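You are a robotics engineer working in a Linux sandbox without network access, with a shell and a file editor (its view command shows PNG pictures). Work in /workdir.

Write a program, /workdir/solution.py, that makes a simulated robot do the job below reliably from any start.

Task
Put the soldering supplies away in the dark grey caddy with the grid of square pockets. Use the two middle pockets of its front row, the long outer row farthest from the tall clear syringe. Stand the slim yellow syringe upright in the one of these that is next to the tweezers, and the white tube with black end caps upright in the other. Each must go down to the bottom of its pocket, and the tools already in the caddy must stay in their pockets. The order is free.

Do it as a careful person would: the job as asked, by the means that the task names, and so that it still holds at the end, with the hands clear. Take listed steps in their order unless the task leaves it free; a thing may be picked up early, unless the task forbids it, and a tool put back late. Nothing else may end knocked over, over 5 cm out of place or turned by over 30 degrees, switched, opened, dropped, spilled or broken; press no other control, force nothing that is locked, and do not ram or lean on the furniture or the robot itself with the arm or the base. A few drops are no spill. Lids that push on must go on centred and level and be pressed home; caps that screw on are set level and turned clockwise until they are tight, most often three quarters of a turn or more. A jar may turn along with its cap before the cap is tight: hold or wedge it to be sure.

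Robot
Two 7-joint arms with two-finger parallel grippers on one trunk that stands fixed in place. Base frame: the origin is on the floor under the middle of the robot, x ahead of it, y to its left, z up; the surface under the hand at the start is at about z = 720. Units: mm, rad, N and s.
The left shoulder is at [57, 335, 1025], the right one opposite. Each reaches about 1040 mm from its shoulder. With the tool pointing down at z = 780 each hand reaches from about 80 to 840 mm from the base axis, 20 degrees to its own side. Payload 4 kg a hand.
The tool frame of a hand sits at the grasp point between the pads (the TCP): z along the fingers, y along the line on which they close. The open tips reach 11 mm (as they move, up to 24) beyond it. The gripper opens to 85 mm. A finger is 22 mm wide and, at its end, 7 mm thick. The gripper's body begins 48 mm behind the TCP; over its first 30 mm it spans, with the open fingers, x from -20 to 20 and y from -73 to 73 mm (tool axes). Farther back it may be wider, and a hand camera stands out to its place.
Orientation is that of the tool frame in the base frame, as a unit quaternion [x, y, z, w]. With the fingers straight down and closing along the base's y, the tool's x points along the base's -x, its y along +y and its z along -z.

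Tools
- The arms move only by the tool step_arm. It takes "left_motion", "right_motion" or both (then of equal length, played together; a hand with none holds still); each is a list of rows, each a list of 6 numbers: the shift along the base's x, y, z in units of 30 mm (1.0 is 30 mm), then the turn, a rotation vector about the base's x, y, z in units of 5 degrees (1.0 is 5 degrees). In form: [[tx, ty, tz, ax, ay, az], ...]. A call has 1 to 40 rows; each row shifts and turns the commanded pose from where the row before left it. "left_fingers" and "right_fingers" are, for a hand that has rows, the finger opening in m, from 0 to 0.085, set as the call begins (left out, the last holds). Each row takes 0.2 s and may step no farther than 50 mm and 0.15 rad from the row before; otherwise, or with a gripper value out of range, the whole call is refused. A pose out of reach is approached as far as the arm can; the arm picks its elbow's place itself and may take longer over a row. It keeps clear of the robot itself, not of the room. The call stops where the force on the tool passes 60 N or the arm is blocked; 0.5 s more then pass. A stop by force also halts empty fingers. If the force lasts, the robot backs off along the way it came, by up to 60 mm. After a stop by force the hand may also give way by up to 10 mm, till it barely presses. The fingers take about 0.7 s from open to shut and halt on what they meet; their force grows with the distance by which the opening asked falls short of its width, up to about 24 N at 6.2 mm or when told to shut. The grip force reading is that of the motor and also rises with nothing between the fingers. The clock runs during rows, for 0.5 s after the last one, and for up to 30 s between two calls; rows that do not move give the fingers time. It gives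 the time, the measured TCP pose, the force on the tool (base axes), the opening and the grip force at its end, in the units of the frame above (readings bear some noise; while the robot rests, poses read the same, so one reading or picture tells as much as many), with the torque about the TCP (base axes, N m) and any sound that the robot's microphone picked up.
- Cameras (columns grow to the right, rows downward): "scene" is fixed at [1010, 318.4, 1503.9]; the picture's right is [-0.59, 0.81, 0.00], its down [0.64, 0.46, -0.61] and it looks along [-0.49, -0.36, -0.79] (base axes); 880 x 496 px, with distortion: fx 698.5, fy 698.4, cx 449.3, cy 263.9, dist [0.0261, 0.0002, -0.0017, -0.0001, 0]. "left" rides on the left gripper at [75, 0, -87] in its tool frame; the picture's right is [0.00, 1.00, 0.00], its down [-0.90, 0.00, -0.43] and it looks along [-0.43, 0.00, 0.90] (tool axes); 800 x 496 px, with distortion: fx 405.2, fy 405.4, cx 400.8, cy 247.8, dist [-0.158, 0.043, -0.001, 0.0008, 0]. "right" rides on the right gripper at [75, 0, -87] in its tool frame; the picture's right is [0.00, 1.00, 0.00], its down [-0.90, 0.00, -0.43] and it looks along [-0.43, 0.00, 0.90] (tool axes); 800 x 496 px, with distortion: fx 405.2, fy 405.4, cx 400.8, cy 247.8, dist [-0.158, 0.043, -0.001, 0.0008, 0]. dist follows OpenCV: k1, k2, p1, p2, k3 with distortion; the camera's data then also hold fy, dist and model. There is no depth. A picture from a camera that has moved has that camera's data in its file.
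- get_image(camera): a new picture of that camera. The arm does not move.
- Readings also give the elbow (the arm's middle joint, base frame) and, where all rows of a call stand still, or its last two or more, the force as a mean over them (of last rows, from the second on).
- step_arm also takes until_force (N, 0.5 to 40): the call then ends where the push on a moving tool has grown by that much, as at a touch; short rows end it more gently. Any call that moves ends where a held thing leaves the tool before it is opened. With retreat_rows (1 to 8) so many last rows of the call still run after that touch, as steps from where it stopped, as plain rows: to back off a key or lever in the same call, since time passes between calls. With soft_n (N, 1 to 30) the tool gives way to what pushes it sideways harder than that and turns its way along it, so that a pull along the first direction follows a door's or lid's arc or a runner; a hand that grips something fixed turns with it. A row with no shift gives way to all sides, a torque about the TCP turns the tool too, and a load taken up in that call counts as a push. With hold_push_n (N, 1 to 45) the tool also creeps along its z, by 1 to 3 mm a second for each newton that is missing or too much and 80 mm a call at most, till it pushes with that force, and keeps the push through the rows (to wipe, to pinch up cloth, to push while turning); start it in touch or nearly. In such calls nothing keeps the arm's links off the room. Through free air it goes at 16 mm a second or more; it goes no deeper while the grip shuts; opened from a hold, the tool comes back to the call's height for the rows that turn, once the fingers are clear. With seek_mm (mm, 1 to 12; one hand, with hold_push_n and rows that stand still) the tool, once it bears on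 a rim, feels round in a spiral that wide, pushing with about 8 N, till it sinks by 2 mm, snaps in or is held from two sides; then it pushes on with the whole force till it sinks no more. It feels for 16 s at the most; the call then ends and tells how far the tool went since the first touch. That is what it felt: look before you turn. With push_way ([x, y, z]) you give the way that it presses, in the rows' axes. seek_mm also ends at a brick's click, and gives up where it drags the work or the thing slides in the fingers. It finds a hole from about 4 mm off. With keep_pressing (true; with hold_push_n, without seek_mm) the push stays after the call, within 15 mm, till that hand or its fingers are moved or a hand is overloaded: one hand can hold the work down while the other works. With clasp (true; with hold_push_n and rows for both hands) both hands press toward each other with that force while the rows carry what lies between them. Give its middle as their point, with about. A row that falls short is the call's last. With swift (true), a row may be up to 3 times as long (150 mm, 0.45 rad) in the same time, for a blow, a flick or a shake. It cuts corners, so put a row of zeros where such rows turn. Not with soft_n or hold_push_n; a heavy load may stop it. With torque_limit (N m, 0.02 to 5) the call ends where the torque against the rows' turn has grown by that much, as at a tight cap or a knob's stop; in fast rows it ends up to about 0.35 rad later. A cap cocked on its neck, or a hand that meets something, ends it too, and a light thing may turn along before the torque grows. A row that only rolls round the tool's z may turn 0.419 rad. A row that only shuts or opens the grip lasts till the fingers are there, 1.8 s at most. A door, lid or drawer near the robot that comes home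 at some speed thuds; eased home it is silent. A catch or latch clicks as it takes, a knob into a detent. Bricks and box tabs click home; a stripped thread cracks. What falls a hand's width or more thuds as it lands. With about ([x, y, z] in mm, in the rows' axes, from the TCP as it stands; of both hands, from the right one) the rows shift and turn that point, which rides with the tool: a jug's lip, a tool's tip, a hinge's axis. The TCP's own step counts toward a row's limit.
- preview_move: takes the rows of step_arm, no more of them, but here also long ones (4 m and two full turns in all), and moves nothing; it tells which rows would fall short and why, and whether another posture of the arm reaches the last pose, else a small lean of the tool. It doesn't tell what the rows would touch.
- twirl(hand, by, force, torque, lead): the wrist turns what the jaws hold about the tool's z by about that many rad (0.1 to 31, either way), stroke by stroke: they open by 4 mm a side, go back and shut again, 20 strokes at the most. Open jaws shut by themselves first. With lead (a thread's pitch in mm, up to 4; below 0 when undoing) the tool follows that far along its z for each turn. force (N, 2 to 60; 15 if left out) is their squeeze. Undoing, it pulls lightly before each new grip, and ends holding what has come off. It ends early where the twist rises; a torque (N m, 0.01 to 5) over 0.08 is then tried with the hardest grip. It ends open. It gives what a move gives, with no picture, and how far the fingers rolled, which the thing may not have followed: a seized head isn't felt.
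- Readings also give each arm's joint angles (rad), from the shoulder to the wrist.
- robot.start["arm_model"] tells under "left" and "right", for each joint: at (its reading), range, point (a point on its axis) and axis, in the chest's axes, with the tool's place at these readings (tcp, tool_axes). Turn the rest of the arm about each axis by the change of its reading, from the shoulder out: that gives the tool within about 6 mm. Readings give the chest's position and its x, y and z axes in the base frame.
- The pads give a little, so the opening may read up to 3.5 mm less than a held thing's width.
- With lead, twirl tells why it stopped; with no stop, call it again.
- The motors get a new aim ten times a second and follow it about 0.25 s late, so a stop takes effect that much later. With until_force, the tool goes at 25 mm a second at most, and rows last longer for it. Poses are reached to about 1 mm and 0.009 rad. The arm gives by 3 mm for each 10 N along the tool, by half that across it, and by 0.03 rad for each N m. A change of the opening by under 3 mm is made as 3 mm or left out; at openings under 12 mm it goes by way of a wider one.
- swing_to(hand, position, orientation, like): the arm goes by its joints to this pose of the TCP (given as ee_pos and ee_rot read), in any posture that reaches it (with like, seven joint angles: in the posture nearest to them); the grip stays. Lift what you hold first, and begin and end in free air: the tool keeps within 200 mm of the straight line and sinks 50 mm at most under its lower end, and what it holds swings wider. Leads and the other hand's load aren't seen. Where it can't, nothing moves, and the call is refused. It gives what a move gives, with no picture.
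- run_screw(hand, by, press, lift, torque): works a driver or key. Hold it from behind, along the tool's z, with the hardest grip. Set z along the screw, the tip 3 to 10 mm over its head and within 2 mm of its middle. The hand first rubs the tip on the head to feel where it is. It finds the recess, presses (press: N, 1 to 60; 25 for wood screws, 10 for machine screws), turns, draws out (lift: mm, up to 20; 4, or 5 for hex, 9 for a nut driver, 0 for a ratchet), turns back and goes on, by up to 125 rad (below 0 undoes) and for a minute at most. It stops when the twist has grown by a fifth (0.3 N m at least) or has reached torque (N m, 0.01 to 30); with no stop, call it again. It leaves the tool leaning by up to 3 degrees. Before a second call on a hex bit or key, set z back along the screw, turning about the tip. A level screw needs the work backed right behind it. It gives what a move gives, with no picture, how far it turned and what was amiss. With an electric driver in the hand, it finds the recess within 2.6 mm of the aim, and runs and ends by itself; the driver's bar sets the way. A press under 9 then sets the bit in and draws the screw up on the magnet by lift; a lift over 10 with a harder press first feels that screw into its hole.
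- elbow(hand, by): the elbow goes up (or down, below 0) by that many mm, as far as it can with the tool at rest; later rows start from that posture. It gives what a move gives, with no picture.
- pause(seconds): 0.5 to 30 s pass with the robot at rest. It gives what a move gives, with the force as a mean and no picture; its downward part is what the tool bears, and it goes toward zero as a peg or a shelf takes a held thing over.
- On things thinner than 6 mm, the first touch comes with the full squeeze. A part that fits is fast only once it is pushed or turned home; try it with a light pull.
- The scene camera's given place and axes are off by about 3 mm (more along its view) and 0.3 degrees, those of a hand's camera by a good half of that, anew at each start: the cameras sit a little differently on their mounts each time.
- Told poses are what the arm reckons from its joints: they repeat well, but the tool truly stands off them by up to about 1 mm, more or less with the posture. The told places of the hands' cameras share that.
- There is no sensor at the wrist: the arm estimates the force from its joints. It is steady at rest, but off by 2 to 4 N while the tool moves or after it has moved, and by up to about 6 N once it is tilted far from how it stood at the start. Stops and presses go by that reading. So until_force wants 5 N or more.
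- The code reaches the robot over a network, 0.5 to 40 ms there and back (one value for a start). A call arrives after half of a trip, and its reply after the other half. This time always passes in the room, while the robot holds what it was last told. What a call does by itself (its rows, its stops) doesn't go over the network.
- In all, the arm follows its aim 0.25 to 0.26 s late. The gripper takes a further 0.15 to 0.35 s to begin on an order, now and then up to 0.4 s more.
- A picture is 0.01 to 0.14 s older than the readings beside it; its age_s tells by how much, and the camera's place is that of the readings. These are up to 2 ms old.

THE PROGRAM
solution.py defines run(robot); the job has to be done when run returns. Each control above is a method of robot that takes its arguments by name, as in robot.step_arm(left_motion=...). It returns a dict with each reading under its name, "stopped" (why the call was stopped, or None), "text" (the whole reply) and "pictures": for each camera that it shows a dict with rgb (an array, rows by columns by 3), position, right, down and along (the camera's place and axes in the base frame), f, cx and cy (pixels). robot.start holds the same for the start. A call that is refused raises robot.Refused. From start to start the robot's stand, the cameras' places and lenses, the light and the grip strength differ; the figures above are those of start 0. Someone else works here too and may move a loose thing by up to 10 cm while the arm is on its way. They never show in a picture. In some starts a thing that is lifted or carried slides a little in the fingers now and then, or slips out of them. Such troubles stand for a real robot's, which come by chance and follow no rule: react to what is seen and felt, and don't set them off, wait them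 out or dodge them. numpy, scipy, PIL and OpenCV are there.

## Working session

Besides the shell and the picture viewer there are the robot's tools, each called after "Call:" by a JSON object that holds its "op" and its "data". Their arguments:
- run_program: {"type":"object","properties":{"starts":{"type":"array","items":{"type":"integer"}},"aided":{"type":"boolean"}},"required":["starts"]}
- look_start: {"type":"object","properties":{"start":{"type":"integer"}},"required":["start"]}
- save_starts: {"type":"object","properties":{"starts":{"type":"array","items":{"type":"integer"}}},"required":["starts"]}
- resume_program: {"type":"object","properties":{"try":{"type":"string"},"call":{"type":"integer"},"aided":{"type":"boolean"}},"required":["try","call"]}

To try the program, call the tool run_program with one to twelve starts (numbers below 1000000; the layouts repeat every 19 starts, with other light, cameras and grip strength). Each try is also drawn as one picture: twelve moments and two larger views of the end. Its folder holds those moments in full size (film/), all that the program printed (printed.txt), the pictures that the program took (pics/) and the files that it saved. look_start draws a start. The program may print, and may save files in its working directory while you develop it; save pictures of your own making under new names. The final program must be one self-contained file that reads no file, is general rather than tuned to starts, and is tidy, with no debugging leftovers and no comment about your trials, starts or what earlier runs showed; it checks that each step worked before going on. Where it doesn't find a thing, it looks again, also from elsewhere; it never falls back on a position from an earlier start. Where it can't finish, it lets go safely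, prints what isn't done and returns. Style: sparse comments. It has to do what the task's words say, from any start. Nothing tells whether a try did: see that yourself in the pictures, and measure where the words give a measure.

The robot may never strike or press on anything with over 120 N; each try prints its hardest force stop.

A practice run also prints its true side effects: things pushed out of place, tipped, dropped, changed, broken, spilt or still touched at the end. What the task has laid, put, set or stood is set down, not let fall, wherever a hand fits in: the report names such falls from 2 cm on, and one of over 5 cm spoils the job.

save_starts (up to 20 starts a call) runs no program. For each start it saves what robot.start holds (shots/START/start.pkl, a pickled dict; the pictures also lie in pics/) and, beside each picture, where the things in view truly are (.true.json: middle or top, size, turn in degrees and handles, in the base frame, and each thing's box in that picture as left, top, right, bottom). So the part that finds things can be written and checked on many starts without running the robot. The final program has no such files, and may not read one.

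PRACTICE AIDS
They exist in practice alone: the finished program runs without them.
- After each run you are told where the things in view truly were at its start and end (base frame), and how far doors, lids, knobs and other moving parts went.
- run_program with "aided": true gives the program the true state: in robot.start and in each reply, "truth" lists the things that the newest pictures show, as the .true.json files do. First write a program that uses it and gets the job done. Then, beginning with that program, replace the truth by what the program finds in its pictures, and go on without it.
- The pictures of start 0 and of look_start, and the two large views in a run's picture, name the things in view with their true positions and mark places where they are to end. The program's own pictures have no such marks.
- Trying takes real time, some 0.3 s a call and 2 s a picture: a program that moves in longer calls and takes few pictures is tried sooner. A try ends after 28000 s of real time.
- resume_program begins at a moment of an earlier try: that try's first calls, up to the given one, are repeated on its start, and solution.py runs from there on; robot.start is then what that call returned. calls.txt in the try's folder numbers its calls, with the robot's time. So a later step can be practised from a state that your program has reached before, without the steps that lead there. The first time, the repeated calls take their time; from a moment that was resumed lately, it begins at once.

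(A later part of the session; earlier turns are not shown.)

View /workdir/my/z.png

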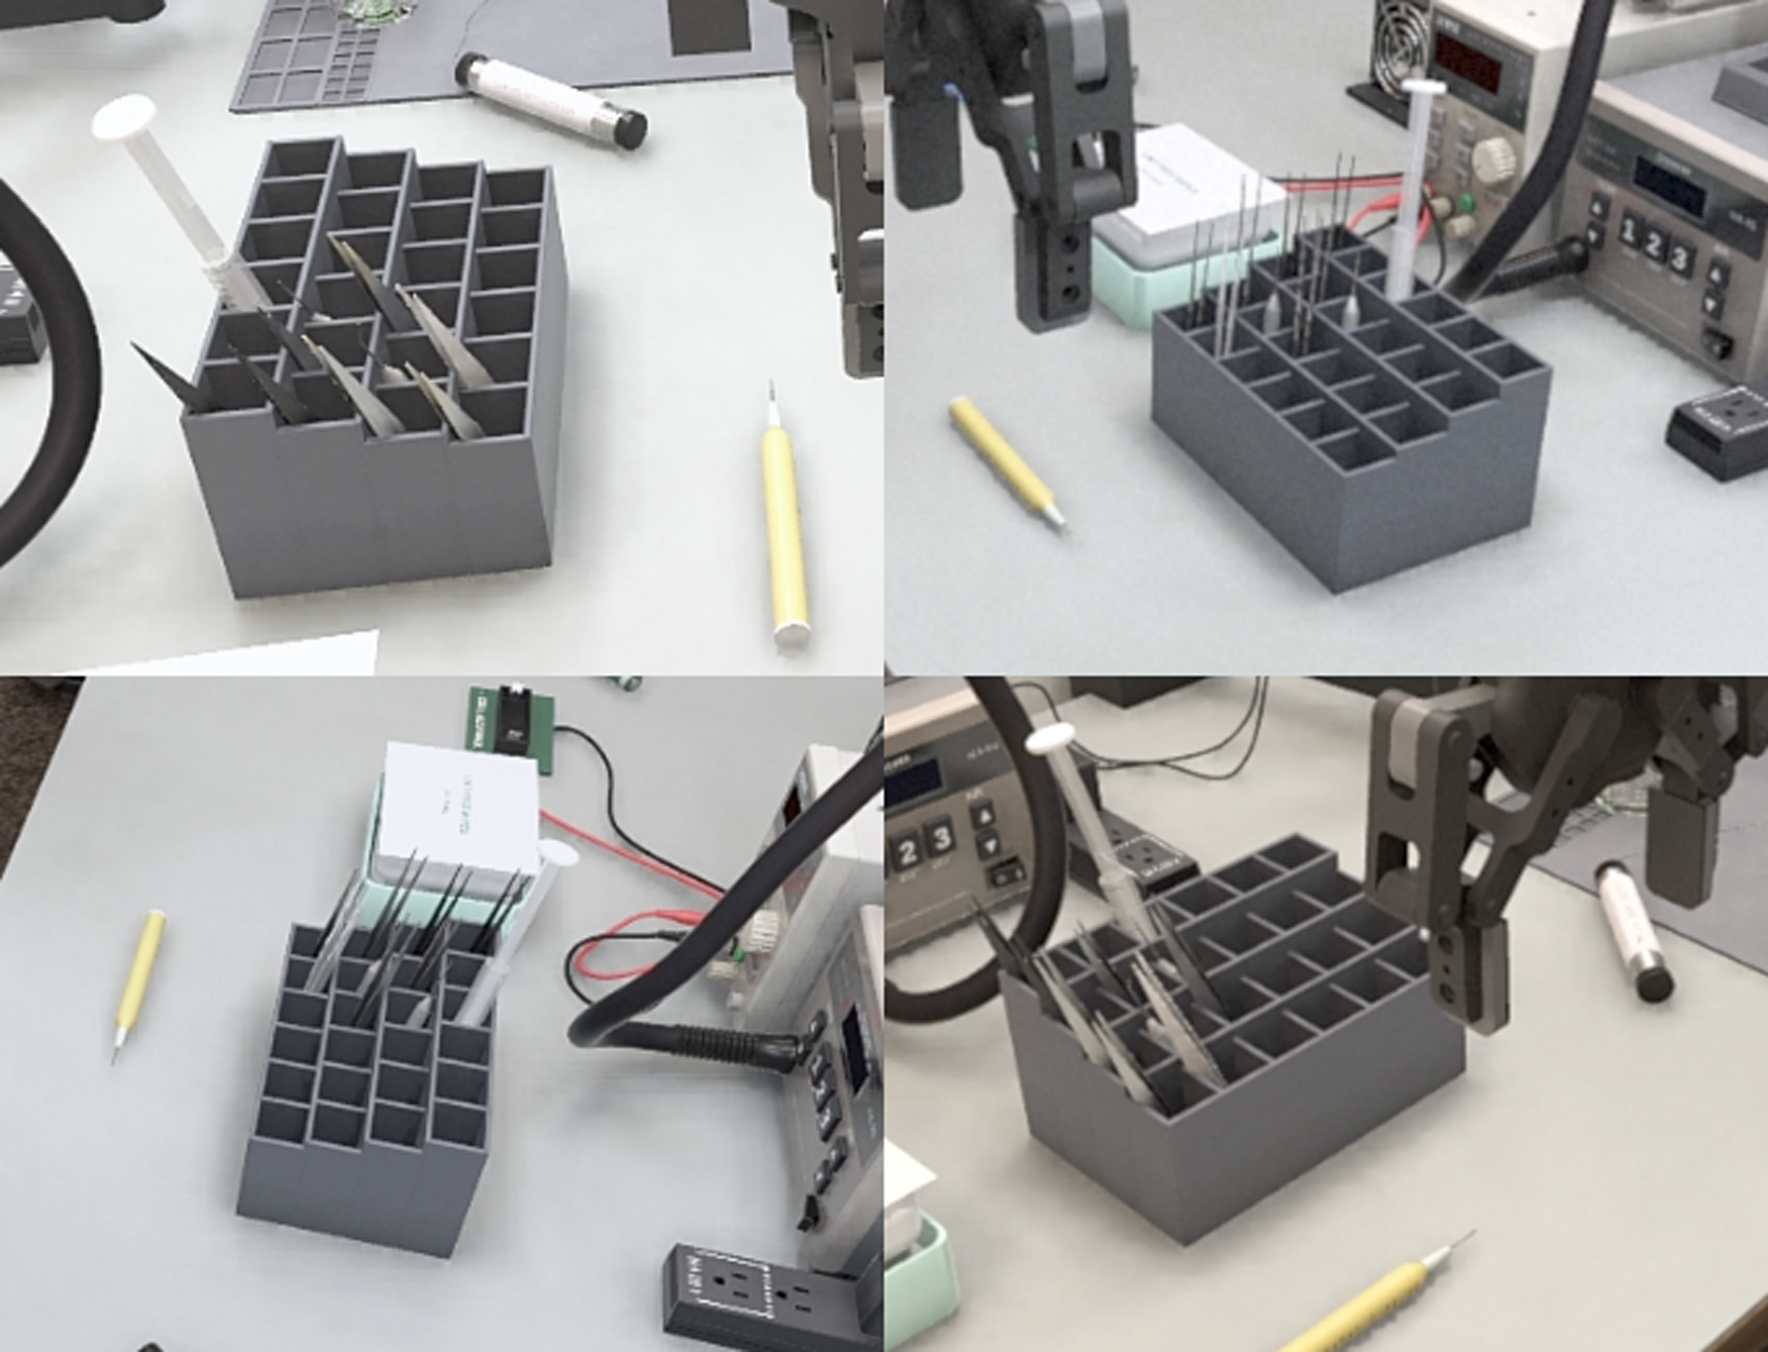

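```bash
cd /workdir; mkdir -p dev; cat > dev/kin.py <<'EOF'
import numpy as np
from scipy.spatial.transform import Rotation as Rot
UP=np.array([0,0,1.])
def unit(v):
    v=np.asarray(v,float); return v/np.linalg.norm(v)
def tool_axes(heading,pitch):
    """heading: azimuth of -x_tool (0 default); pitch: tool z leans to heading"""
    h=np.array([np.cos(heading),np.sin(heading),0])
    z=np.sin(pitch)*h-np.cos(pitch)*UP
    x=-np.cos(pitch)*h-np.sin(pitch)*UP
    return np.column_stack([x,np.cross(z,x),z])
class Kin:
    def __init__(s,start,side):
        m=start['arm_model'][side]
        C=np.array(start['chest axes']).T; c=np.array(start['chest position'])
        s.at=np.array(m['at']); s.lo,s.hi=np.array(m['range']).T
        s.pts=np.array(m['point'])@C.T+c
        s.ax=np.array([unit(a) for a in np.array(m['axis'])@C.T])
        s.tcp=C@m['tcp']+c; s.R=C@np.array(m['tool_axes']).T
    def fk(s,q):
        R=np.eye(3);t=np.zeros(3);P=[];A=[]
        for p,a,Q in zip(s.pts,s.ax,Rot.from_rotvec(s.ax*(q-s.at)[:,None]).as_matrix()):
            P.append(R@p+t);A.append(R@a)
            t=t+R@(p-Q@p);R=R@Q
        return R@s.tcp+t,R@s.R,np.array(P),np.array(A)
    def ik(s,p,R,q,it=60):
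        q=np.array(q,float)
        for i in range(it):
            pp,RR,P,A=s.fk(q)
            e=np.r_[(p-pp)/300,Rot.from_matrix(R@RR.T).as_rotvec()]
            if np.linalg.norm(e)<1e-3: return q
            J=np.vstack([np.cross(A,pp-P).T/300,A.T])
            dq=J.T@np.linalg.solve(J@J.T+1e-3*np.eye(6),e)
            q=np.clip(q+dq*min(1,0.4/np.abs(dq).max()),s.lo+.03,s.hi-.03)
        return None
EOF
cat > dev/t1.py <<'EOF'
import pickle,sys; sys.path.insert(0,'dev')
from kin import *
np.set_printoptions(precision=2,suppress=True,linewidth=200)
st=pickle.load(open('shots/0/start.pkl','rb'))
r=np.radians
for side in ['left','right']:
    k=Kin(st,side)
    for name,p,h,pit in [('place45',[774,100,830],0,45),('place60',[774,100,830],0,60),('place70',[774,100,830],0,70),('syr needle up30',[660,150,730],-90,-30),('syr needle up45',[660,150,730],-90,-45),('syr needle down',[660,230,730],90,-30),('tube near up',[740,-120,733],142,-30),('tube far up',[800,-170,733],-38,-30)]:
        for q7 in (2.5,0,-2.5):
            q=k.at.copy();q[6]=q7
            q=k.ik(np.array(p,float),tool_axes(r(h),r(pit)),q,200)
            if q is not None: print(side,name,q,k.fk(q)[2][3].round(),k.fk(q)[2][5].round())
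EOF
python3 dev/t1.py
cat > solution.py <<'EOF'
import numpy as np, pickle, os
from scipy.spatial.transform import Rotation as Rot
UP=np.array([0,0,1.])
def tool_axes(heading,pitch):
    h=np.array([np.cos(heading),np.sin(heading),0])
    z=np.sin(pitch)*h-np.cos(pitch)*UP
    x=-np.cos(pitch)*h-np.sin(pitch)*UP
    return np.column_stack([x,np.cross(z,x),z])
def run(robot):
    print(os.getcwd(), os.listdir('.'), [a for a in dir(robot) if a[0]!='_'])
    last=[robot.start]
    def rows(side,p,R):
        p0=np.array(last[0][side+'_ee_pos']);R0=Rot.from_quat(last[0][side+'_ee_rot']).as_matrix()
        d=np.array(p)-p0; w=Rot.from_matrix(R@R0.T).as_rotvec()
        n=int(max(np.linalg.norm(d)/35,np.linalg.norm(w)/.12))+1
        return [list(np.r_[d/n/30,np.degrees(w)/n/5])]*n
    def go(side,p,R):
        rw=rows(side,p,R)
        r=robot.preview_move(**{side+'_motion':rw}); print('PREVIEW',r)
        r=robot.step_arm(**{side+'_motion':rw}); last[0]=r
        print({k:(v if k not in('pictures','truth') else len(v)) for k,v in r.items() if k!='text'})
    r=np.radians
    go('left',[740,100,930],tool_axes(0,r(0)))
    x=robot.get_image(camera='left'); print(x.keys(), x['text'])
    go('left',[750,100,900],tool_axes(0,r(15)))
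    x=robot.get_image(camera='left')
    go('left',[740,100,920],tool_axes(0,r(45)))
    x=robot.get_image(camera='left')
    x=robot.get_image(camera='scene')
    print(robot.preview_move(right_motion=rows('right',[740,-120,833],tool_axes(r(142),r(-30)))))
    print(robot.preview_move(right_motion=rows('right',[660,-120,833],tool_axes(r(-90),r(-30)))))
EOF
```

```text
left place45 [ 0.06  1.05 -0.69  1.47  1.85  0.74  1.38] [ 422.  313. 1238.] [ 555.  100. 1049.]
left place45 [-0.07  1.2  -1.03  1.46  1.99  0.98  1.49] [ 449.  364. 1182.] [ 555.  100. 1049.]
left place45 [ 0.73  0.96  0.52  1.5  -0.7   0.05 -3.02] [ 324.  104. 1262.] [ 555.  100. 1049.]
left place60 [ 0.06  1.14 -0.71  1.64  2.39  1.    0.92] [ 440.  314. 1205.] [506. 100. 985.]
left place60 [ 0.03  1.17 -0.78  1.64  2.4   1.03  0.97] [ 445.  326. 1194.] [506. 100. 985.]
left place60 [ 0.64  0.99  0.26  1.66 -0.64 -0.51 -3.02] [ 347.  125. 1255.] [506. 100. 985.]
left place70 [ 0.05  1.25 -0.74  1.69  2.64  1.23  0.8 ] [ 458.  317. 1162.] [483. 100. 936.]
left place70 [ 0.13  1.19 -0.6   1.69  2.6   1.17  0.68] [ 446.  287. 1186.] [483. 100. 936.]
left place70 [ 0.5   1.06  0.01  1.71 -0.6  -0.9  -2.93] [ 385.  158. 1229.] [483. 100. 936.]
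left syr needle up30 [ 0.38  1.34 -0.42  0.72  0.85  1.5  -2.36] [ 441.  182. 1125.] [660.  -5. 998.]
left syr needle up30 [ 0.29  1.41 -0.81  0.71  1.21  1.63 -2.44] [ 459.  217. 1096.] [660.  -5. 998.]
left syr needle up45 [ 0.54  1.55 -0.35  0.34  0.98  1.78 -2.25] [ 424.  120. 1037.] [660. -69. 949.]
left syr needle up45 [ 0.5   1.58 -0.68  0.33  1.29  1.84 -2.28] [ 432.  134. 1026.] [660. -69. 949.]
left syr needle down [-0.49  1.33 -0.95  1.21  0.5   0.92  1.36] [ 415.  530. 1131.] [660. 385. 998.]
left syr needle down [-0.58  1.56 -1.42  1.21  1.05  1.15  1.08] [ 407.  568. 1035.] [660. 385. 998.]
left tube near up [ 0.43  1.25 -0.36  0.9   0.49  0.52 -0.16] [ 424.  167. 1158.] [ 618.  -25. 1001.]
left tube near up [ 0.27  1.4  -0.95  0.89  1.26  0.74 -0.48] [ 461.  228. 1102.] [ 618.  -25. 1001.]
left tube near up [ 0.22  1.5  -1.25  0.89  1.56  0.89 -0.52] [ 471.  247. 1059.] [ 618.  -25. 1001.]
right place45 [ 0.57  1.17 -0.38  0.93  1.3   0.78  1.66] [ 388. -126. 1191.] [ 555.  100. 1049.]
right place45 [ 0.44  1.26 -0.79  0.93  1.66  0.99  1.63] [ 424. -165. 1156.] [ 555.  100. 1049.]
right place60 [ 0.71  1.16 -0.12  1.14  1.72  0.71  1.05] [ 356.  -82. 1192.] [506. 100. 985.]
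right place60 [ 0.53  1.24 -0.55  1.13  1.98  0.95  1.14] [ 406. -137. 1166.] [506. 100. 985.]
right place70 [ 0.75  1.22 -0.1   1.2   2.    0.86  0.75] [ 354.  -66. 1169.] [483. 100. 936.]
right place70 [ 0.61  1.26 -0.4   1.19  2.16  1.02  0.86] [ 392. -107. 1155.] [483. 100. 936.]
right place70 [ 1.19  1.37  0.88  1.22 -1.8  -0.26 -2.5 ] [ 222.   50. 1104.] [483. 100. 936.]
right syr needle up30 [ 0.3   1.37 -0.67  0.75  0.23  0.86  1.06] [ 455. -214. 1113.] [660.  -5. 998.]
right syr needle up30 [ 0.21  1.51 -1.19  0.74  0.86  0.97  0.82] [ 472. -250. 1056.] [660.  -5. 998.]
right syr needle up45 [ 0.13  1.44 -0.83  0.91  0.08  0.66  1.32] [ 474. -283. 1085.] [660. -69. 949.]
right syr needle up45 [ 0.05  1.63 -1.36  0.9   0.86  0.79  0.94] [ 480. -320. 1007.] [660. -69. 949.]
right tube near up [ 0.41  1.18 -0.2   1.05  0.89  0.89 -1.71] [ 417. -179. 1188.] [ 618.  -25. 1001.]
right tube near up [ 0.22  1.28 -0.72  1.04  1.38  1.15 -1.85] [ 454. -250. 1148.] [ 618.  -25. 1001.]
```

Call:
{"op": "run_program", "data": {"starts": [3], "aided": true}}

```text
start 3: the program ran to its end; ended at 7 s after 12 calls; force stops 0; side effects: none; picture: runs/003_start3/film.png
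truly, at the start (base frame, mm): flux syringe middle [660.0, 174.0, 727.0], turned 0.0 degrees; tweezer caddy first pocket top [774.0, 115.0, 724.0], turned -90.0 degrees; solder wire tube middle [771.0, -148.0, 733.0], turned 52.0 degrees; tweezer caddy second pocket top [774.0, 84.0, 724.0], turned -90.0 degrees; ceramic tweezers middle [781.0, 155.0, 790.0], turned -135.0 degrees; solder wire middle [750.0, -337.0, 725.0]; glass dispenser dish middle [885.0, -285.0, 841.0], slid to -0.0 (shut 0.0, open 6.0); glass dispenser pump cap middle [885.0, -285.0, 817.0], turned -110.0 degrees; glass alcohol dispenser middle [885.0, -285.0, 771.0], turned -110.0 degrees; ring light lead middle [690.0, -594.0, 902.0]; straight tweezers middle [779.0, 184.0, 782.0], turned -135.0 degrees; microscope boom middle [961.0, -372.0, 920.0], turned to 0.0 degrees (shut -4.0, open 18.0); microscope head arm middle [773.0, -586.0, 951.0], turned to -0.0 degrees (shut -35.0, open 35.0); silicone work mat middle [751.0, -526.0, 722.0], turned -90.0 degrees; video microscope middle [621.0, -634.0, 1011.0], slid to -0.0 (shut -20.0, open 20.0); straight tweezers middle [811.0, 186.0, 795.0], turned -136.0 degrees
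truly, at the end (base frame, mm): flux syringe middle [660.0, 174.0, 727.0], turned 0.0 degrees; tweezer caddy first pocket top [774.0, 115.0, 724.0], turned -90.0 degrees; solder wire tube middle [771.0, -148.0, 733.0], turned 52.0 degrees; tweezer caddy second pocket top [774.0, 84.0, 724.0], turned -90.0 degrees; ceramic tweezers middle [781.0, 155.0, 790.0], turned -135.0 degrees; straight tweezers middle [811.0, 124.0, 795.0], turned -136.0 degrees; large syringe middle [876.0, 125.0, 837.0], turned -136.0 degrees; steel pick middle [808.0, 151.0, 782.0], turned -135.0 degrees; straight tweezers middle [779.0, 184.0, 782.0], turned -135.0 degrees; straight tweezers middle [811.0, 186.0, 795.0], turned -136.0 degrees; straight tweezers middle [839.0, 152.0, 794.0], turned -136.0 degrees; steel probe middle [840.0, 121.0, 789.0], turned -135.0 degrees; coated tweezers middle [840.0, 184.0, 798.0], turned -136.0 degrees; tweezer caddy middle [820.0, 100.0, 770.0], turned -90.0 degrees; coated tweezers middle [873.0, 183.0, 806.0], turned -135.0 degrees; solder wire middle [750.0, -337.0, 725.0]
truly, parts that move: glass dispenser dish slides from 0 (shut) to 6 (open) mm: -0 at the start, -0 to -0 on the way, -0 at the end; microscope boom turns from -4 (shut) to 18 (open) degrees: 0 at the start, 0 to 0 on the way, 0 at the end; microscope head arm turns from -35 (shut) to 35 (open) degrees: -0 at the start, -0 to -0 on the way, -0 at the end; video microscope slides from -20 (shut) to 20 (open) mm: -0 at the start, -0 to -0 on the way, -0 at the end
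 -185.0, 734.0], [621.0, -366.0, 724.0], [682.0, -426.0, 724.0]], 'top_z': 735.0}], 'pictures': {}}
{'stopped': None, 'text': 'every row is in reach', 'every row is in reach': '', 'truth': [{'name': 'flux syringe', 'centre': [660.0, 174.0, 727.0], 'size': [14.0, 14.0, 152.0], 'yaw': 0.0, 'tilt': 90, 'foot_top_z': [720.0, 734.0]}, {'name': 'tweezer caddy first pocket', 'top': [774.0, 115.0, 724.0], 'size': [28.0, 28.0], 'yaw': -90.0}, {'name': 'solder wire tube', 'centre': [771.0, -148.0, 733.0], 'size': [22.0, 22.0, 123.0], 'yaw': 52.0, 'tilt': 92, 'foot_top_z': [717.0, 748.0]}, {'name': 'tweezer caddy second pocket', 'top': [774.0, 84.0, 724.0], 'size': [28.0, 28.0], 'yaw': -90.0}, {'name': 'ceramic tweezers', 'centre': [781.0, 155.0, 790.0], 'size': [8.0, 8.0, 138.0], 'yaw': -135.0, 'tilt': 21, 'foot_top_z': [724.0, 857.0]}, {'name': 'straight tweezers', 'centre': [811.0, 124.0, 795.0], 'size': [8.0, 8.0, 136.0], 'yaw': -136.0, 'tilt': 20, 'foot_top_z': [730.0, 861.0]}, {'name': 'large syringe', 'centre': [876.0, 125.0, 837.0], 'size': [23.0, 23.0, 177.0], 'yaw': -136.0, 'tilt': 15, 'foot_top_z': [749.0, 926.0]}, {'name': 'steel pick', 'centre': [808.0, 151.0, 782.0], 'size': [10.0, 8.0, 109.0], 'yaw': -135.0, 'tilt': 22, 'foot_top_z': [729.0, 835.0]}, {'name': 'straight tweezers', 'centre': [779.0, 184.0, 782.0], 'size': [8.0, 8.0, 121.0], 'yaw': -135.0, 'tilt': 21, 'foot_top_z': [724.0, 840.0]}, {'name': 'straight tweezers', 'centre': [811.0, 186.0, 795.0], 'size': [8.0, 8.0, 136.0], 'yaw': -136.0, 'tilt': 20, 'foot_top_z': [730.0, 861.0]}, {'name': 'straight tweezers', 'centre': [839.0, 152.0, 794.0], 'size': [8.0, 8.0, 112.0], 'yaw': -136.0, 'tilt': 21, 'foot_top_z': [740.0, 848.0]}, {'name': 'steel probe', 'centre': [840.0, 121.0, 789.0], 'size': [8.0, 8.0, 104.0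], 'yaw': -135.0, 'tilt': 23, 'foot_top_z': [739.0, 838.0]}, {'name': 'coated tweezers', 'centre': [840.0, 184.0, 798.0], 'size': [8.0, 8.0, 122.0], 'yaw': -136.0, 'tilt': 20, 'foot_top_z': [740.0, 857.0]}, {'name': 'tweezer caddy', 'centre': [820.0, 100.0, 770.0], 'size': [189.0, 127.0, 100.0], 'yaw': -90.0, 'tilt': 0, 'foot_top_z': [720.0, 820.0]}, {'name': 'coated tweezers', 'centre': [873.0, 183.0, 806.0], 'size': [8.0, 8.0, 117.0], 'yaw': -135.0, 'tilt': 22, 'foot_top_z': [750.0, 862.0]}, {'name': 'solder wire', 'centre': [750.0, -337.0, 725.0], 'corners': [[827.0, -252.0, 726.0], [819.0, -185.0, 734.0], [621.0, -366.0, 724.0], [682.0, -426.0, 724.0]], 'top_z': 735.0}], 'pictures': {}}
```

```bash
cd /workdir; ls -R runs/003_start3; cut -c1-1100 runs/003_start3/printed.txt; cat runs/003_start3/calls.txt | cut -c1-200; python3 -c "
import cv2,glob,numpy as np
fs=sorted(glob.glob('runs/003_start3/pics/*.png'))[-4:]
print(fs)
ims=[cv2.imread(f)[:,:800] for f in fs]
cv2.imwrite('my/z.png',np.vstack([np.hstack(ims[:2]),np.hstack(ims[2:])]))
"
```

```text
runs/003_start3:
calls.txt
film
film.png
pics
printed.txt
solution.py

runs/003_start3/film:
00_0s.png
01_0s.png
02_6s.png
03_6s.png
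04_6s.png
05_6s.png
06_7s.png
07_7s.png
08_7s.png
09_7s.png
10_7s.png
11_7s.png

runs/003_start3/pics:
000_left.json
000_left.png
000_right.json
000_right.png
000_scene.json
000_scene.png
003_left.json
003_left.png
006_left.json
006_left.png
010_left.json
010_left.png
011_scene.json
011_scene.png
/workdir/runs/003_start3 ['.link', 'solution.py', 'printed.txt', 'pics'] ['Refused', 'start']
PREVIEW {'stopped': None, 'text': 'left hand would fall short: row 10 (row 10: joint 4 at its end (1 is at the shoulder); short by 16.0 mm and 0.0 rad; no clear posture reaches the last pose from here; it does with the tool turned by [0.0, -0.262, 0.0] rad about the base axes)', 'left hand would fall short': 'row 10 (row 10: joint 4 at its end (1 is at the shoulder); short by 16.0 mm and 0.0 rad; no clear posture reaches the last pose from here; it does with the tool turned by [0.0, -0.262, 0.0] rad about the base axes)', 'truth': [{'name': 'flux syringe', 'centre': [660.0, 174.0, 727.0], 'size': [14.0, 14.0, 152.0], 'yaw': 0.0, 'tilt': 90, 'foot_top_z': [720.0, 734.0]}, {'name': 'tweezer caddy first pocket', 'top': [774.0, 115.0, 724.0], 'size': [28.0, 28.0], 'yaw': -90.0}, {'name': 'solder wire tube', 'centre': [771.0, -148.0, 733.0], 'size': [22.0, 22.0, 123.0], 'yaw': 52.0, 'tilt': 92, 'foot_top_z': [717.0, 748.0]}, {'name': 'tweezer caddy second pocket', 'top': [774.0, 84.0, 724.0], 'size': [28.0, 28.0], 'yaw': -90.0}, {'name': 'ceramic tweezers', 'centre': [781.0, 155.0, 790.0]
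{'stopped': None, 'time': 3.0, 'left_ee_pos': [726.7, 107.3, 934.4], 'left_ee_rot': [0.0, 1.0, 0.0, 0.003], 'left_contact_force': [-0.2, -0.2, -0.1], 'left_moment': [-0.04, -0.14, 0.09], 'left_gripper_width': 85.2, 'left_grip_force': 0.1, 'left_joint angles': [0.311, 1.253, -0.48, 0.061, 0.473, 1.829, 2.803], 'left_elbow': [442.0, 213.8, 1159.0], 'left hand out of reach, approached as far as the arm can': 'row 10 (row 10: joint 4 at its end (1 is at the shoulder); short by 16.0 mm and 0.0 rad)', 'right_ee_pos': [585.0, -225.7, 950.2], 'right_ee_rot': [0.003, 1.0, 0.001, 0.0], 'right_contact_force': [-0.1, 0.1, 0.2], 'right_moment': [0.01, 0.01, 0.03], 'right_gripper_width': 85.2, 'right_grip_force': 0.0, 'right_joint angles': [-0.237, 0.759, -0.85, 1.299, 0.562, 1.323, 2.532], 'right_elbow': [337.0, -405.0, 1333.1], "left joints allow a turn about the tool's z of": [0.175, -5.76], 'chest position': [0.1, -0.1, 1024.9], 'chest axes': [[1.0, 0.0, 0.0], [0.0, 1.0, 0.0], [0.0, 0.0, 1.0]], 'truth': 16, 'pictures': 0}
dict_keys(['stopped', 'text', 'taken', 'truth', 'pictures']) taken
PREVIEW {'stopped': None, 'text': 'every row is in reach', 'every row is in reach': '', 'truth': [{'name': 'flux syringe', 'centre': [660.0, 174.0, 727.0], 'size': [14.0, 14.0, 152.0], 'yaw': 0.0, 'tilt': 90, 'foot_top_z': [720.0, 734.0]}, {'name': 'tweezer caddy first pocket', 'top': [774.0, 115.0, 724.0], 'size': [28.0, 28.0], 'yaw': -90.0}, {'name': 'solder wire tube', 'centre': [771.0, -148.0, 733.0], 'size': [22.0, 22.0, 123.0], 'yaw': 52.0, 'tilt': 92, 'foot_top_z': [717.0, 748.0]}, {'name': 'tweezer caddy second pocket', 'top': [774.0, 84.0, 724.0], 'size': [28.0, 28.0], 'yaw': -90.0}, {'name': 'ceramic tweezers', 'centre': [781.0, 155.0, 790.0], 'size': [8.0, 8.0, 138.0], 'yaw': -135.0, 'tilt':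 21, 'foot_top_z': [724.0, 857.0]}, {'name': 'straight tweezers', 'centre': [811.0, 124.0, 795.0], 'size': [8.0, 8.0, 136.0], 'yaw': -136.0, 'tilt': 20, 'foot_top_z': [730.0, 861.0]}, {'name': 'straight tweezers', 'centre': [779.0, 184.0, 782.0], 'size': [8.0, 8.0, 121.0], 'yaw': -135.0, 'tilt': 21, 'foot_top_z': [724.0, 840.0]}, {'name': 'straight tweezers', 'centre': [811.0, 186.0, 79
{'stopped': None, 'time': 4.6, 'left_ee_pos': [750.4, 100.7, 900.5], 'left_ee_rot': [-0.001, 0.991, -0.001, 0.131], 'left_contact_force': [-0.4, -0.7, -1.5], 'left_moment': [0.13, -0.16, 0.09], 'left_gripper_width': 85.2, 'left_grip_force': 0.1, 'left_joint angles': [0.215, 0.995, -0.415, 0.817, 0.49, 1.155, 2.578], 'left_elbow': [405.1, 261.0, 1256.0], 'right_ee_pos': [584.9, -225.6, 950.0], 'right_ee_rot': [0.003, 1.0, 0.001, 0.0], 'right_contact_force': [-0.6, 0.7, 0.4], 'right_moment': [-0.01, -0.08, 0.01], 'right_gripper_width': 85.2, 'right_grip_force': 0.1, 'right_joint angles': [-0.237, 0.761, -0.85, 1.299, 0.562, 1.323, 2.532], 'right_elbow': [337.0, -405.0, 1333.1], "left joints allow a turn about the tool's z of": [0.524, -6.109], 'chest position': [0.1, -0.1, 1024.9], 'chest axes': [[1.0, 0.0, 0.0], [0.0, 1.0, 0.0], [0.0, 0.0, 1.0]], 'truth': 16, 'pictures': 0}
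PREVIEW {'stopped': None, 'text': 'every row is in reach', 'every row is in reach': '', 'truth': [{'name': 'flux syringe', 'centre': [660.0, 174.0, 727.0], 'size': [14.0, 14.0, 152.0], 'yaw': 0.0, 'tilt': 90, 'foot_top_z': [720.0, 734.0]}, {'name': 'tweezer caddy first pocket', 'top': [774.0, 115.0, 724.0], 'size': [28.0, 28.0], 'yaw': -90.0}, {'name': 'solder wire tube', 'centre': [771.0, -148.0, 733.0], 'size': [22.0, 22.0, 123.0], 'yaw': 52.0, 'tilt': 92, 'foot_top_z': [717.0, 748.0]}, {'name': 'tweezer caddy second pocket', 'top': [774.0, 84.0, 724.0], 'size': [28.0, 28.0], 'yaw': -90.0}, {'name': 'ceramic tweezers', 'centre': [781.0, 155.0, 790.0], 'size': [8.0, 8.0, 138.0], 'yaw': -135.0, 'tilt': 21, 'foot_top_z': [724.0, 857.0]}, {'name': 'straight tweezers', 'centre': [811.0, 124.0, 795.0], 'size': [8.0, 8.0, 136.0], 'yaw': -136.0, 'tilt': 20, 'foot_top_z': [730.0, 861.0]}, {'name': 'steel pick', 'centre': [808.0, 151.0, 782.0], 'size': [10.0, 8.0, 109.0], 'yaw': -135.0, 'tilt': 22, 'foot_top_z': [729.0, 835.0]}, {'name': 'large syringe', 'centre': [876.0, 125.0, 837.0], 'siz
{'stopped': None, 'time': 6.5, 'left_ee_pos': [739.6, 99.1, 919.7], 'left_ee_rot': [0.0, 0.925, 0.0, 0.381], 'left_contact_force': [1.2, -1.4, -1.4], 'left_moment': [0.09, -0.02, 0.24], 'left_gripper_width': 85.2, 'left_grip_force': 0.2, 'left_joint angles': [0.593, 0.719, 0.215, 1.564, 0.883, 0.25, 1.864], 'left_elbow': [294.0, 179.0, 1341.0], 'right_ee_pos': [584.9, -225.6, 950.0], 'right_ee_rot': [0.003, 1.0, 0.001, 0.0], 'right_contact_force': [-0.1, 0.2, 0.4], 'right_moment': [0.02, 0.05, -0.02], 'right_gripper_width': 85.2, 'right_grip_force': 0.0, 'right_joint angles': [-0.237, 0.761, -0.85, 1.299, 0.562, 1.323, 2.532], 'right_elbow': [337.0, -405.0, 1333.1], "left joints allow a turn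 about the tool's z of": [1.396, -6.283], 'chest position': [0.1, -0.1, 1024.9], 'chest axes': [[1.0, 0.0, 0.0], [0.0, 1.0, 0.0], [0.0, 0.0, 1.0]], 'truth': 16, 'pictures': 0}
{'stopped': None, 'text': 'right hand would fall short: row 8, 9, 10, 11, 12, 13, 14, 15, 16, 17, 18, 19, 20, 21 (row 8: joint 6, 7 at its end (1 is at the shoulder); short by 6.0 mm and 0.07 rad; another posture of the arm reaches the last pose)', 'right hand would fall short': 'row 8, 9, 10, 11, 12, 13, 14, 15, 16, 17, 18, 19, 20, 21 (row 8: joint 6, 7 at its end (1 is at the shoulder); short by 6.0 mm and 0.07 rad; another posture of the arm reaches the last pose)', 'truth': [{'name': 'flux syringe', 'centre': [660.0, 174.0, 727.0], 'size': [14.0, 14.0, 152.0], 'yaw': 0.0, 'tilt': 90, 'foot_top_z': [720.0, 734.0]}, {'name': 'tweezer caddy first pocket', 'top': [774.0, 115.0, 724.0], 'size': [28.0, 28.0], 'yaw': -90.0}, {'name': 'solder wire tube', 'centre': [771.0, -148.0, 733.0], 'size': [22.0, 22.0, 123.0], 'yaw': 52.0, 'tilt': 92, 'foot_top_z': [717.0, 748.0]}, {'name': 'tweezer caddy second pocket', 'top': [774.0, 84.0, 724.0], 'size': [28.0, 28.0], 'yaw': -90.0}, {'name': 'ceramic tweezers', 'centre': [781.0, 155.0, 790.0], 'size': [8.0, 8.0, 138.0], 'yaw': -135.0, 'tilt': 21
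{'stopped': None, 'text': 'every row is in reach', 'every row is in reach': '', 'truth': [{'name': 'flux syringe', 'centre': [660.0, 174.0, 727.0], 'size': [14.0, 14.0, 152.0], 'yaw': 0.0, 'tilt': 90, 'foot_top_z': [720.0, 734.0]}, {'name': 'tweezer caddy first pocket', 'top': [774.0, 115.0, 724.0], 'size': [28.0, 28.0], 'yaw': -90.0}, {'name': 'solder wire tube', 'centre': [771.0, -148.0, 733.0], 'size': [22.0, 22.0, 123.0], 'yaw': 52.0, 'tilt': 92, 'foot_top_z': [717.0, 748.0]}, {'name': 'tweezer caddy second pocket', 'top': [774.0, 84.0, 724.0], 'size': [28.0, 28.0], 'yaw': -90.0}, {'name': 'ceramic tweezers', 'centre': [781.0, 155.0, 790.0], 'size': [8.0, 8.0, 138.0], 'yaw': -135.0, 'tilt': 21, 'foot_top_z': [724.0, 857.0]}, {'name': 'straight tweezers', 'centre': [811.0, 124.0, 795.0], 'size': [8.0, 8.0, 136.0], 'yaw': -136.0, 'tilt': 20, 'foot_top_z': [730.0, 861.0]}, {'name': 'large syringe', 'centre': [876.0, 125.0, 837.0], 'size': [23.0, 23.0, 177.0], 'yaw': -136.0, 'tilt': 15, 'foot_top_z': [749.0, 926.0]}, {'name': 'steel pick', 'centre': [808.0, 151.0, 782.0], 'size': [10
1 0.1 s preview_move
2 3.0 s step_arm
3 3.0 s get_image
4 3.0 s preview_move
5 4.6 s step_arm
6 4.7 s get_image
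7 4.7 s preview_move
8 6.5 s step_arm
9 6.5 s get_image
10 6.5 s get_image
11 6.6 s preview_move
12 6.6 s preview_move
['runs/003_start3/pics/003_left.png', 'runs/003_start3/pics/006_left.png', 'runs/003_start3/pics/010_left.png', 'runs/003_start3/pics/011_scene.png']
```

View /workdir/my/z.png

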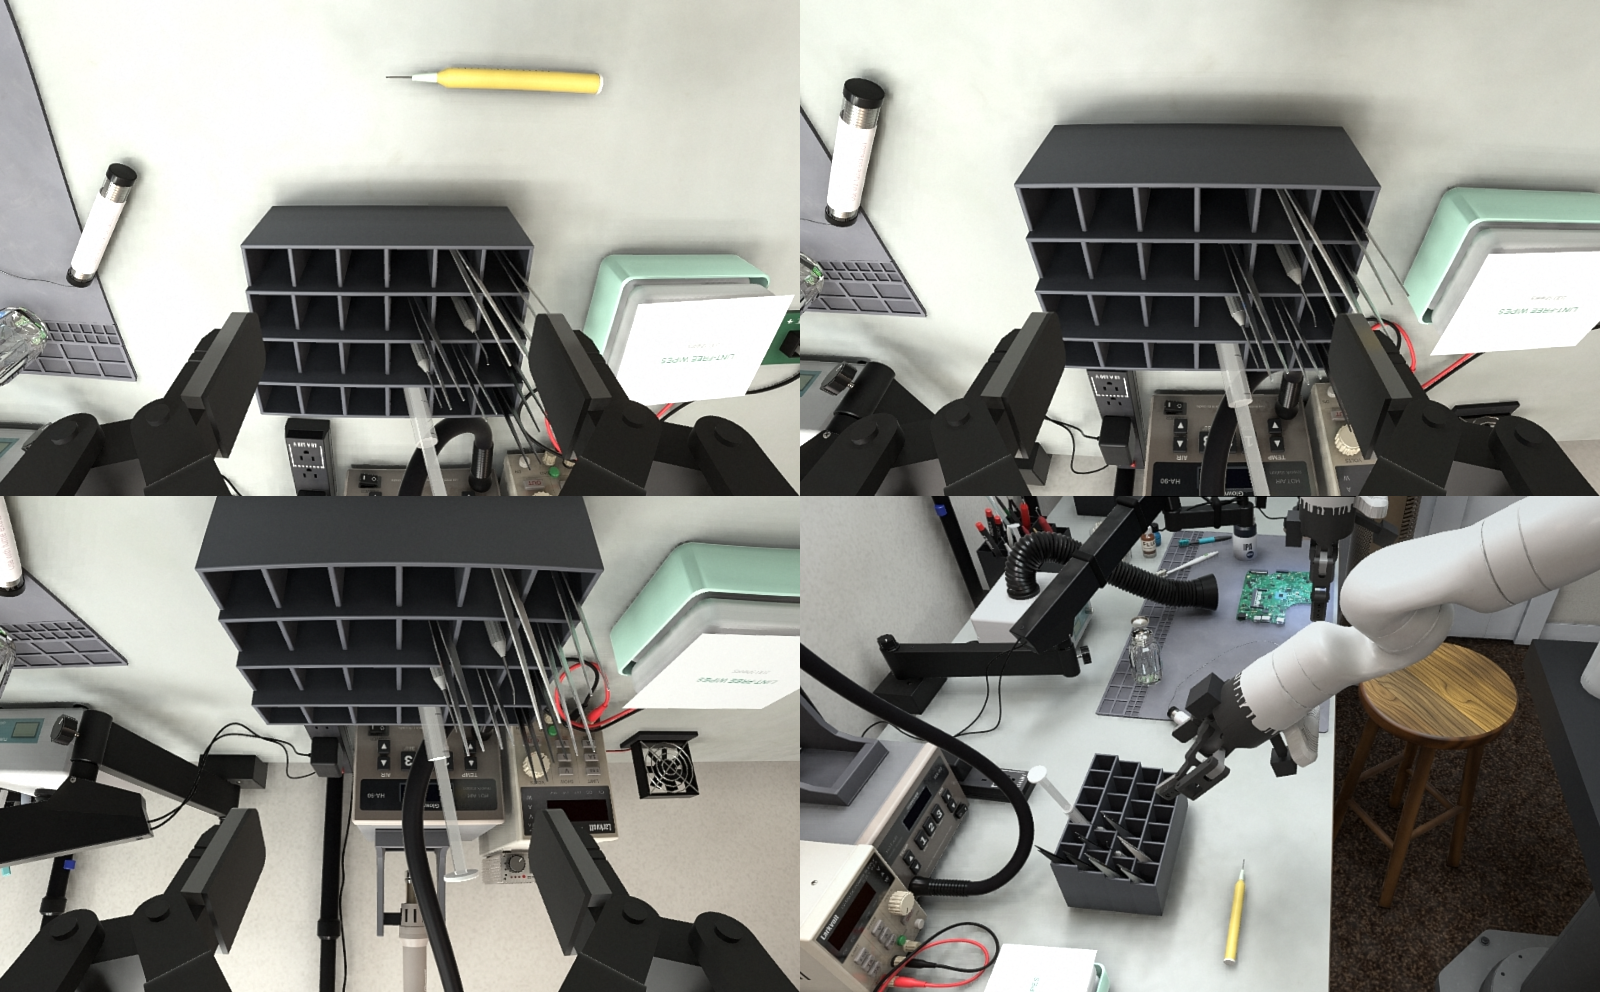

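```bash
cd /workdir; cat > dev/cam.py <<'EOF'
import numpy as np, cv2, json
class Cam:
    def __init__(s,f):
        d=json.load(open(f[:-4]+'.json')); s.bgr=cv2.imread(f)
        s.p=np.array(d['position']); s.R=np.array([d['right'],d['down'],d['along']])
        s.K=np.array([[d['f'],0,d['cx']],[0,d['fy'],d['cy']],[0,0,1]]); s.dist=np.array(d['dist'],float)
    def proj(s,P):
        c=(np.asarray(P,float).reshape(-1,3)-s.p)@s.R.T
        return cv2.projectPoints(c,np.zeros(3),np.zeros(3),s.K,s.dist)[0].reshape(-1,2)
    def ray(s,uv):
        n=cv2.undistortPointsIter(np.asarray(uv,float).reshape(-1,1,2),s.K,s.dist,None,None,(3,30,1e-6)).reshape(-1,2)
        return np.c_[n,np.ones(len(n))]@s.R
    def hit(s,uv,z,ax=2):
        r=s.ray(uv); return s.p+r*((z-s.p[ax])/r[:,ax])[:,None]
EOF
cat > dev/t2.py <<'EOF'
import sys; sys.path.insert(0,'dev')
from cam import *
out=[]
for f,box in [('003',(200,180,560,430)),('006',(200,110,600,380)),('010',(180,0,620,250))]:
    c=Cam(f'runs/003_start3/pics/{f}_left.png'); S=4
    im=cv2.resize((255*(c.bgr/255.)**.6).astype(np.uint8),None,fx=S,fy=S,interpolation=cv2.INTER_CUBIC)
    def line(a,b):
        uv=c.proj(np.linspace(a,b,8)+[820,100,720]); cv2.polylines(im,[np.int32(((uv+.5)*S-.5)*16)],False,(0,0,255),1,cv2.LINE_AA,4)
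    for i,h in enumerate([70,80,90,100]):
        for j in range(6):
            x=-46.5+31*i;y=-77.5+31*j
            P=[(x-14,y-14,h),(x+14,y-14,h),(x+14,y+14,h),(x-14,y+14,h)]
            for k in range(4): line(P[k],P[(k+1)%4])
    P=[(-63.5,-94.5,0),(-63.5,94.5,0),(-63.5,94.5,70),(-63.5,-94.5,70)]
    for k in range(4): line(P[k],P[(k+1)%4])
    cv2.imwrite(f'my/o{f}.png',im[box[1]*S:box[3]*S,box[0]*S:box[2]*S])
c=Cam('runs/003_start3/pics/003_left.png')
def ortho(c,ctr,u,z):
    a,b=np.meshgrid(np.arange(-90,90,.125),np.arange(-25,25,.125))
    u=np.array(u);v=np.cross([0,0,1],u)
    P=np.array(ctr)+a[...,None]*u+b[...,None]*v
    uv=c.proj(P).reshape(*a.shape,2).astype(np.float32)
    im=cv2.remap(c.bgr,uv[...,0],uv[...,1],cv2.INTER_CUBIC)
    for k in range(-80,90,10):
        cv2.line(im,((k+90)*8,0),((k+90)*8,60),(0,0,255),1); cv2.putText(im,str(k),((k+90)*8+2,20),0,.5,(0,0,255))
    return im
c2=Cam('runs/003_start3/pics/000_right.png')
cv2.imwrite('my/z.png',np.vstack([ortho(c,[660,174,727],[0,1,0],727),ortho(c2,[771,-148,733],[.788,-.616,0],733)]))
EOF
python3 dev/t2.py
```

```text
(no output)
```

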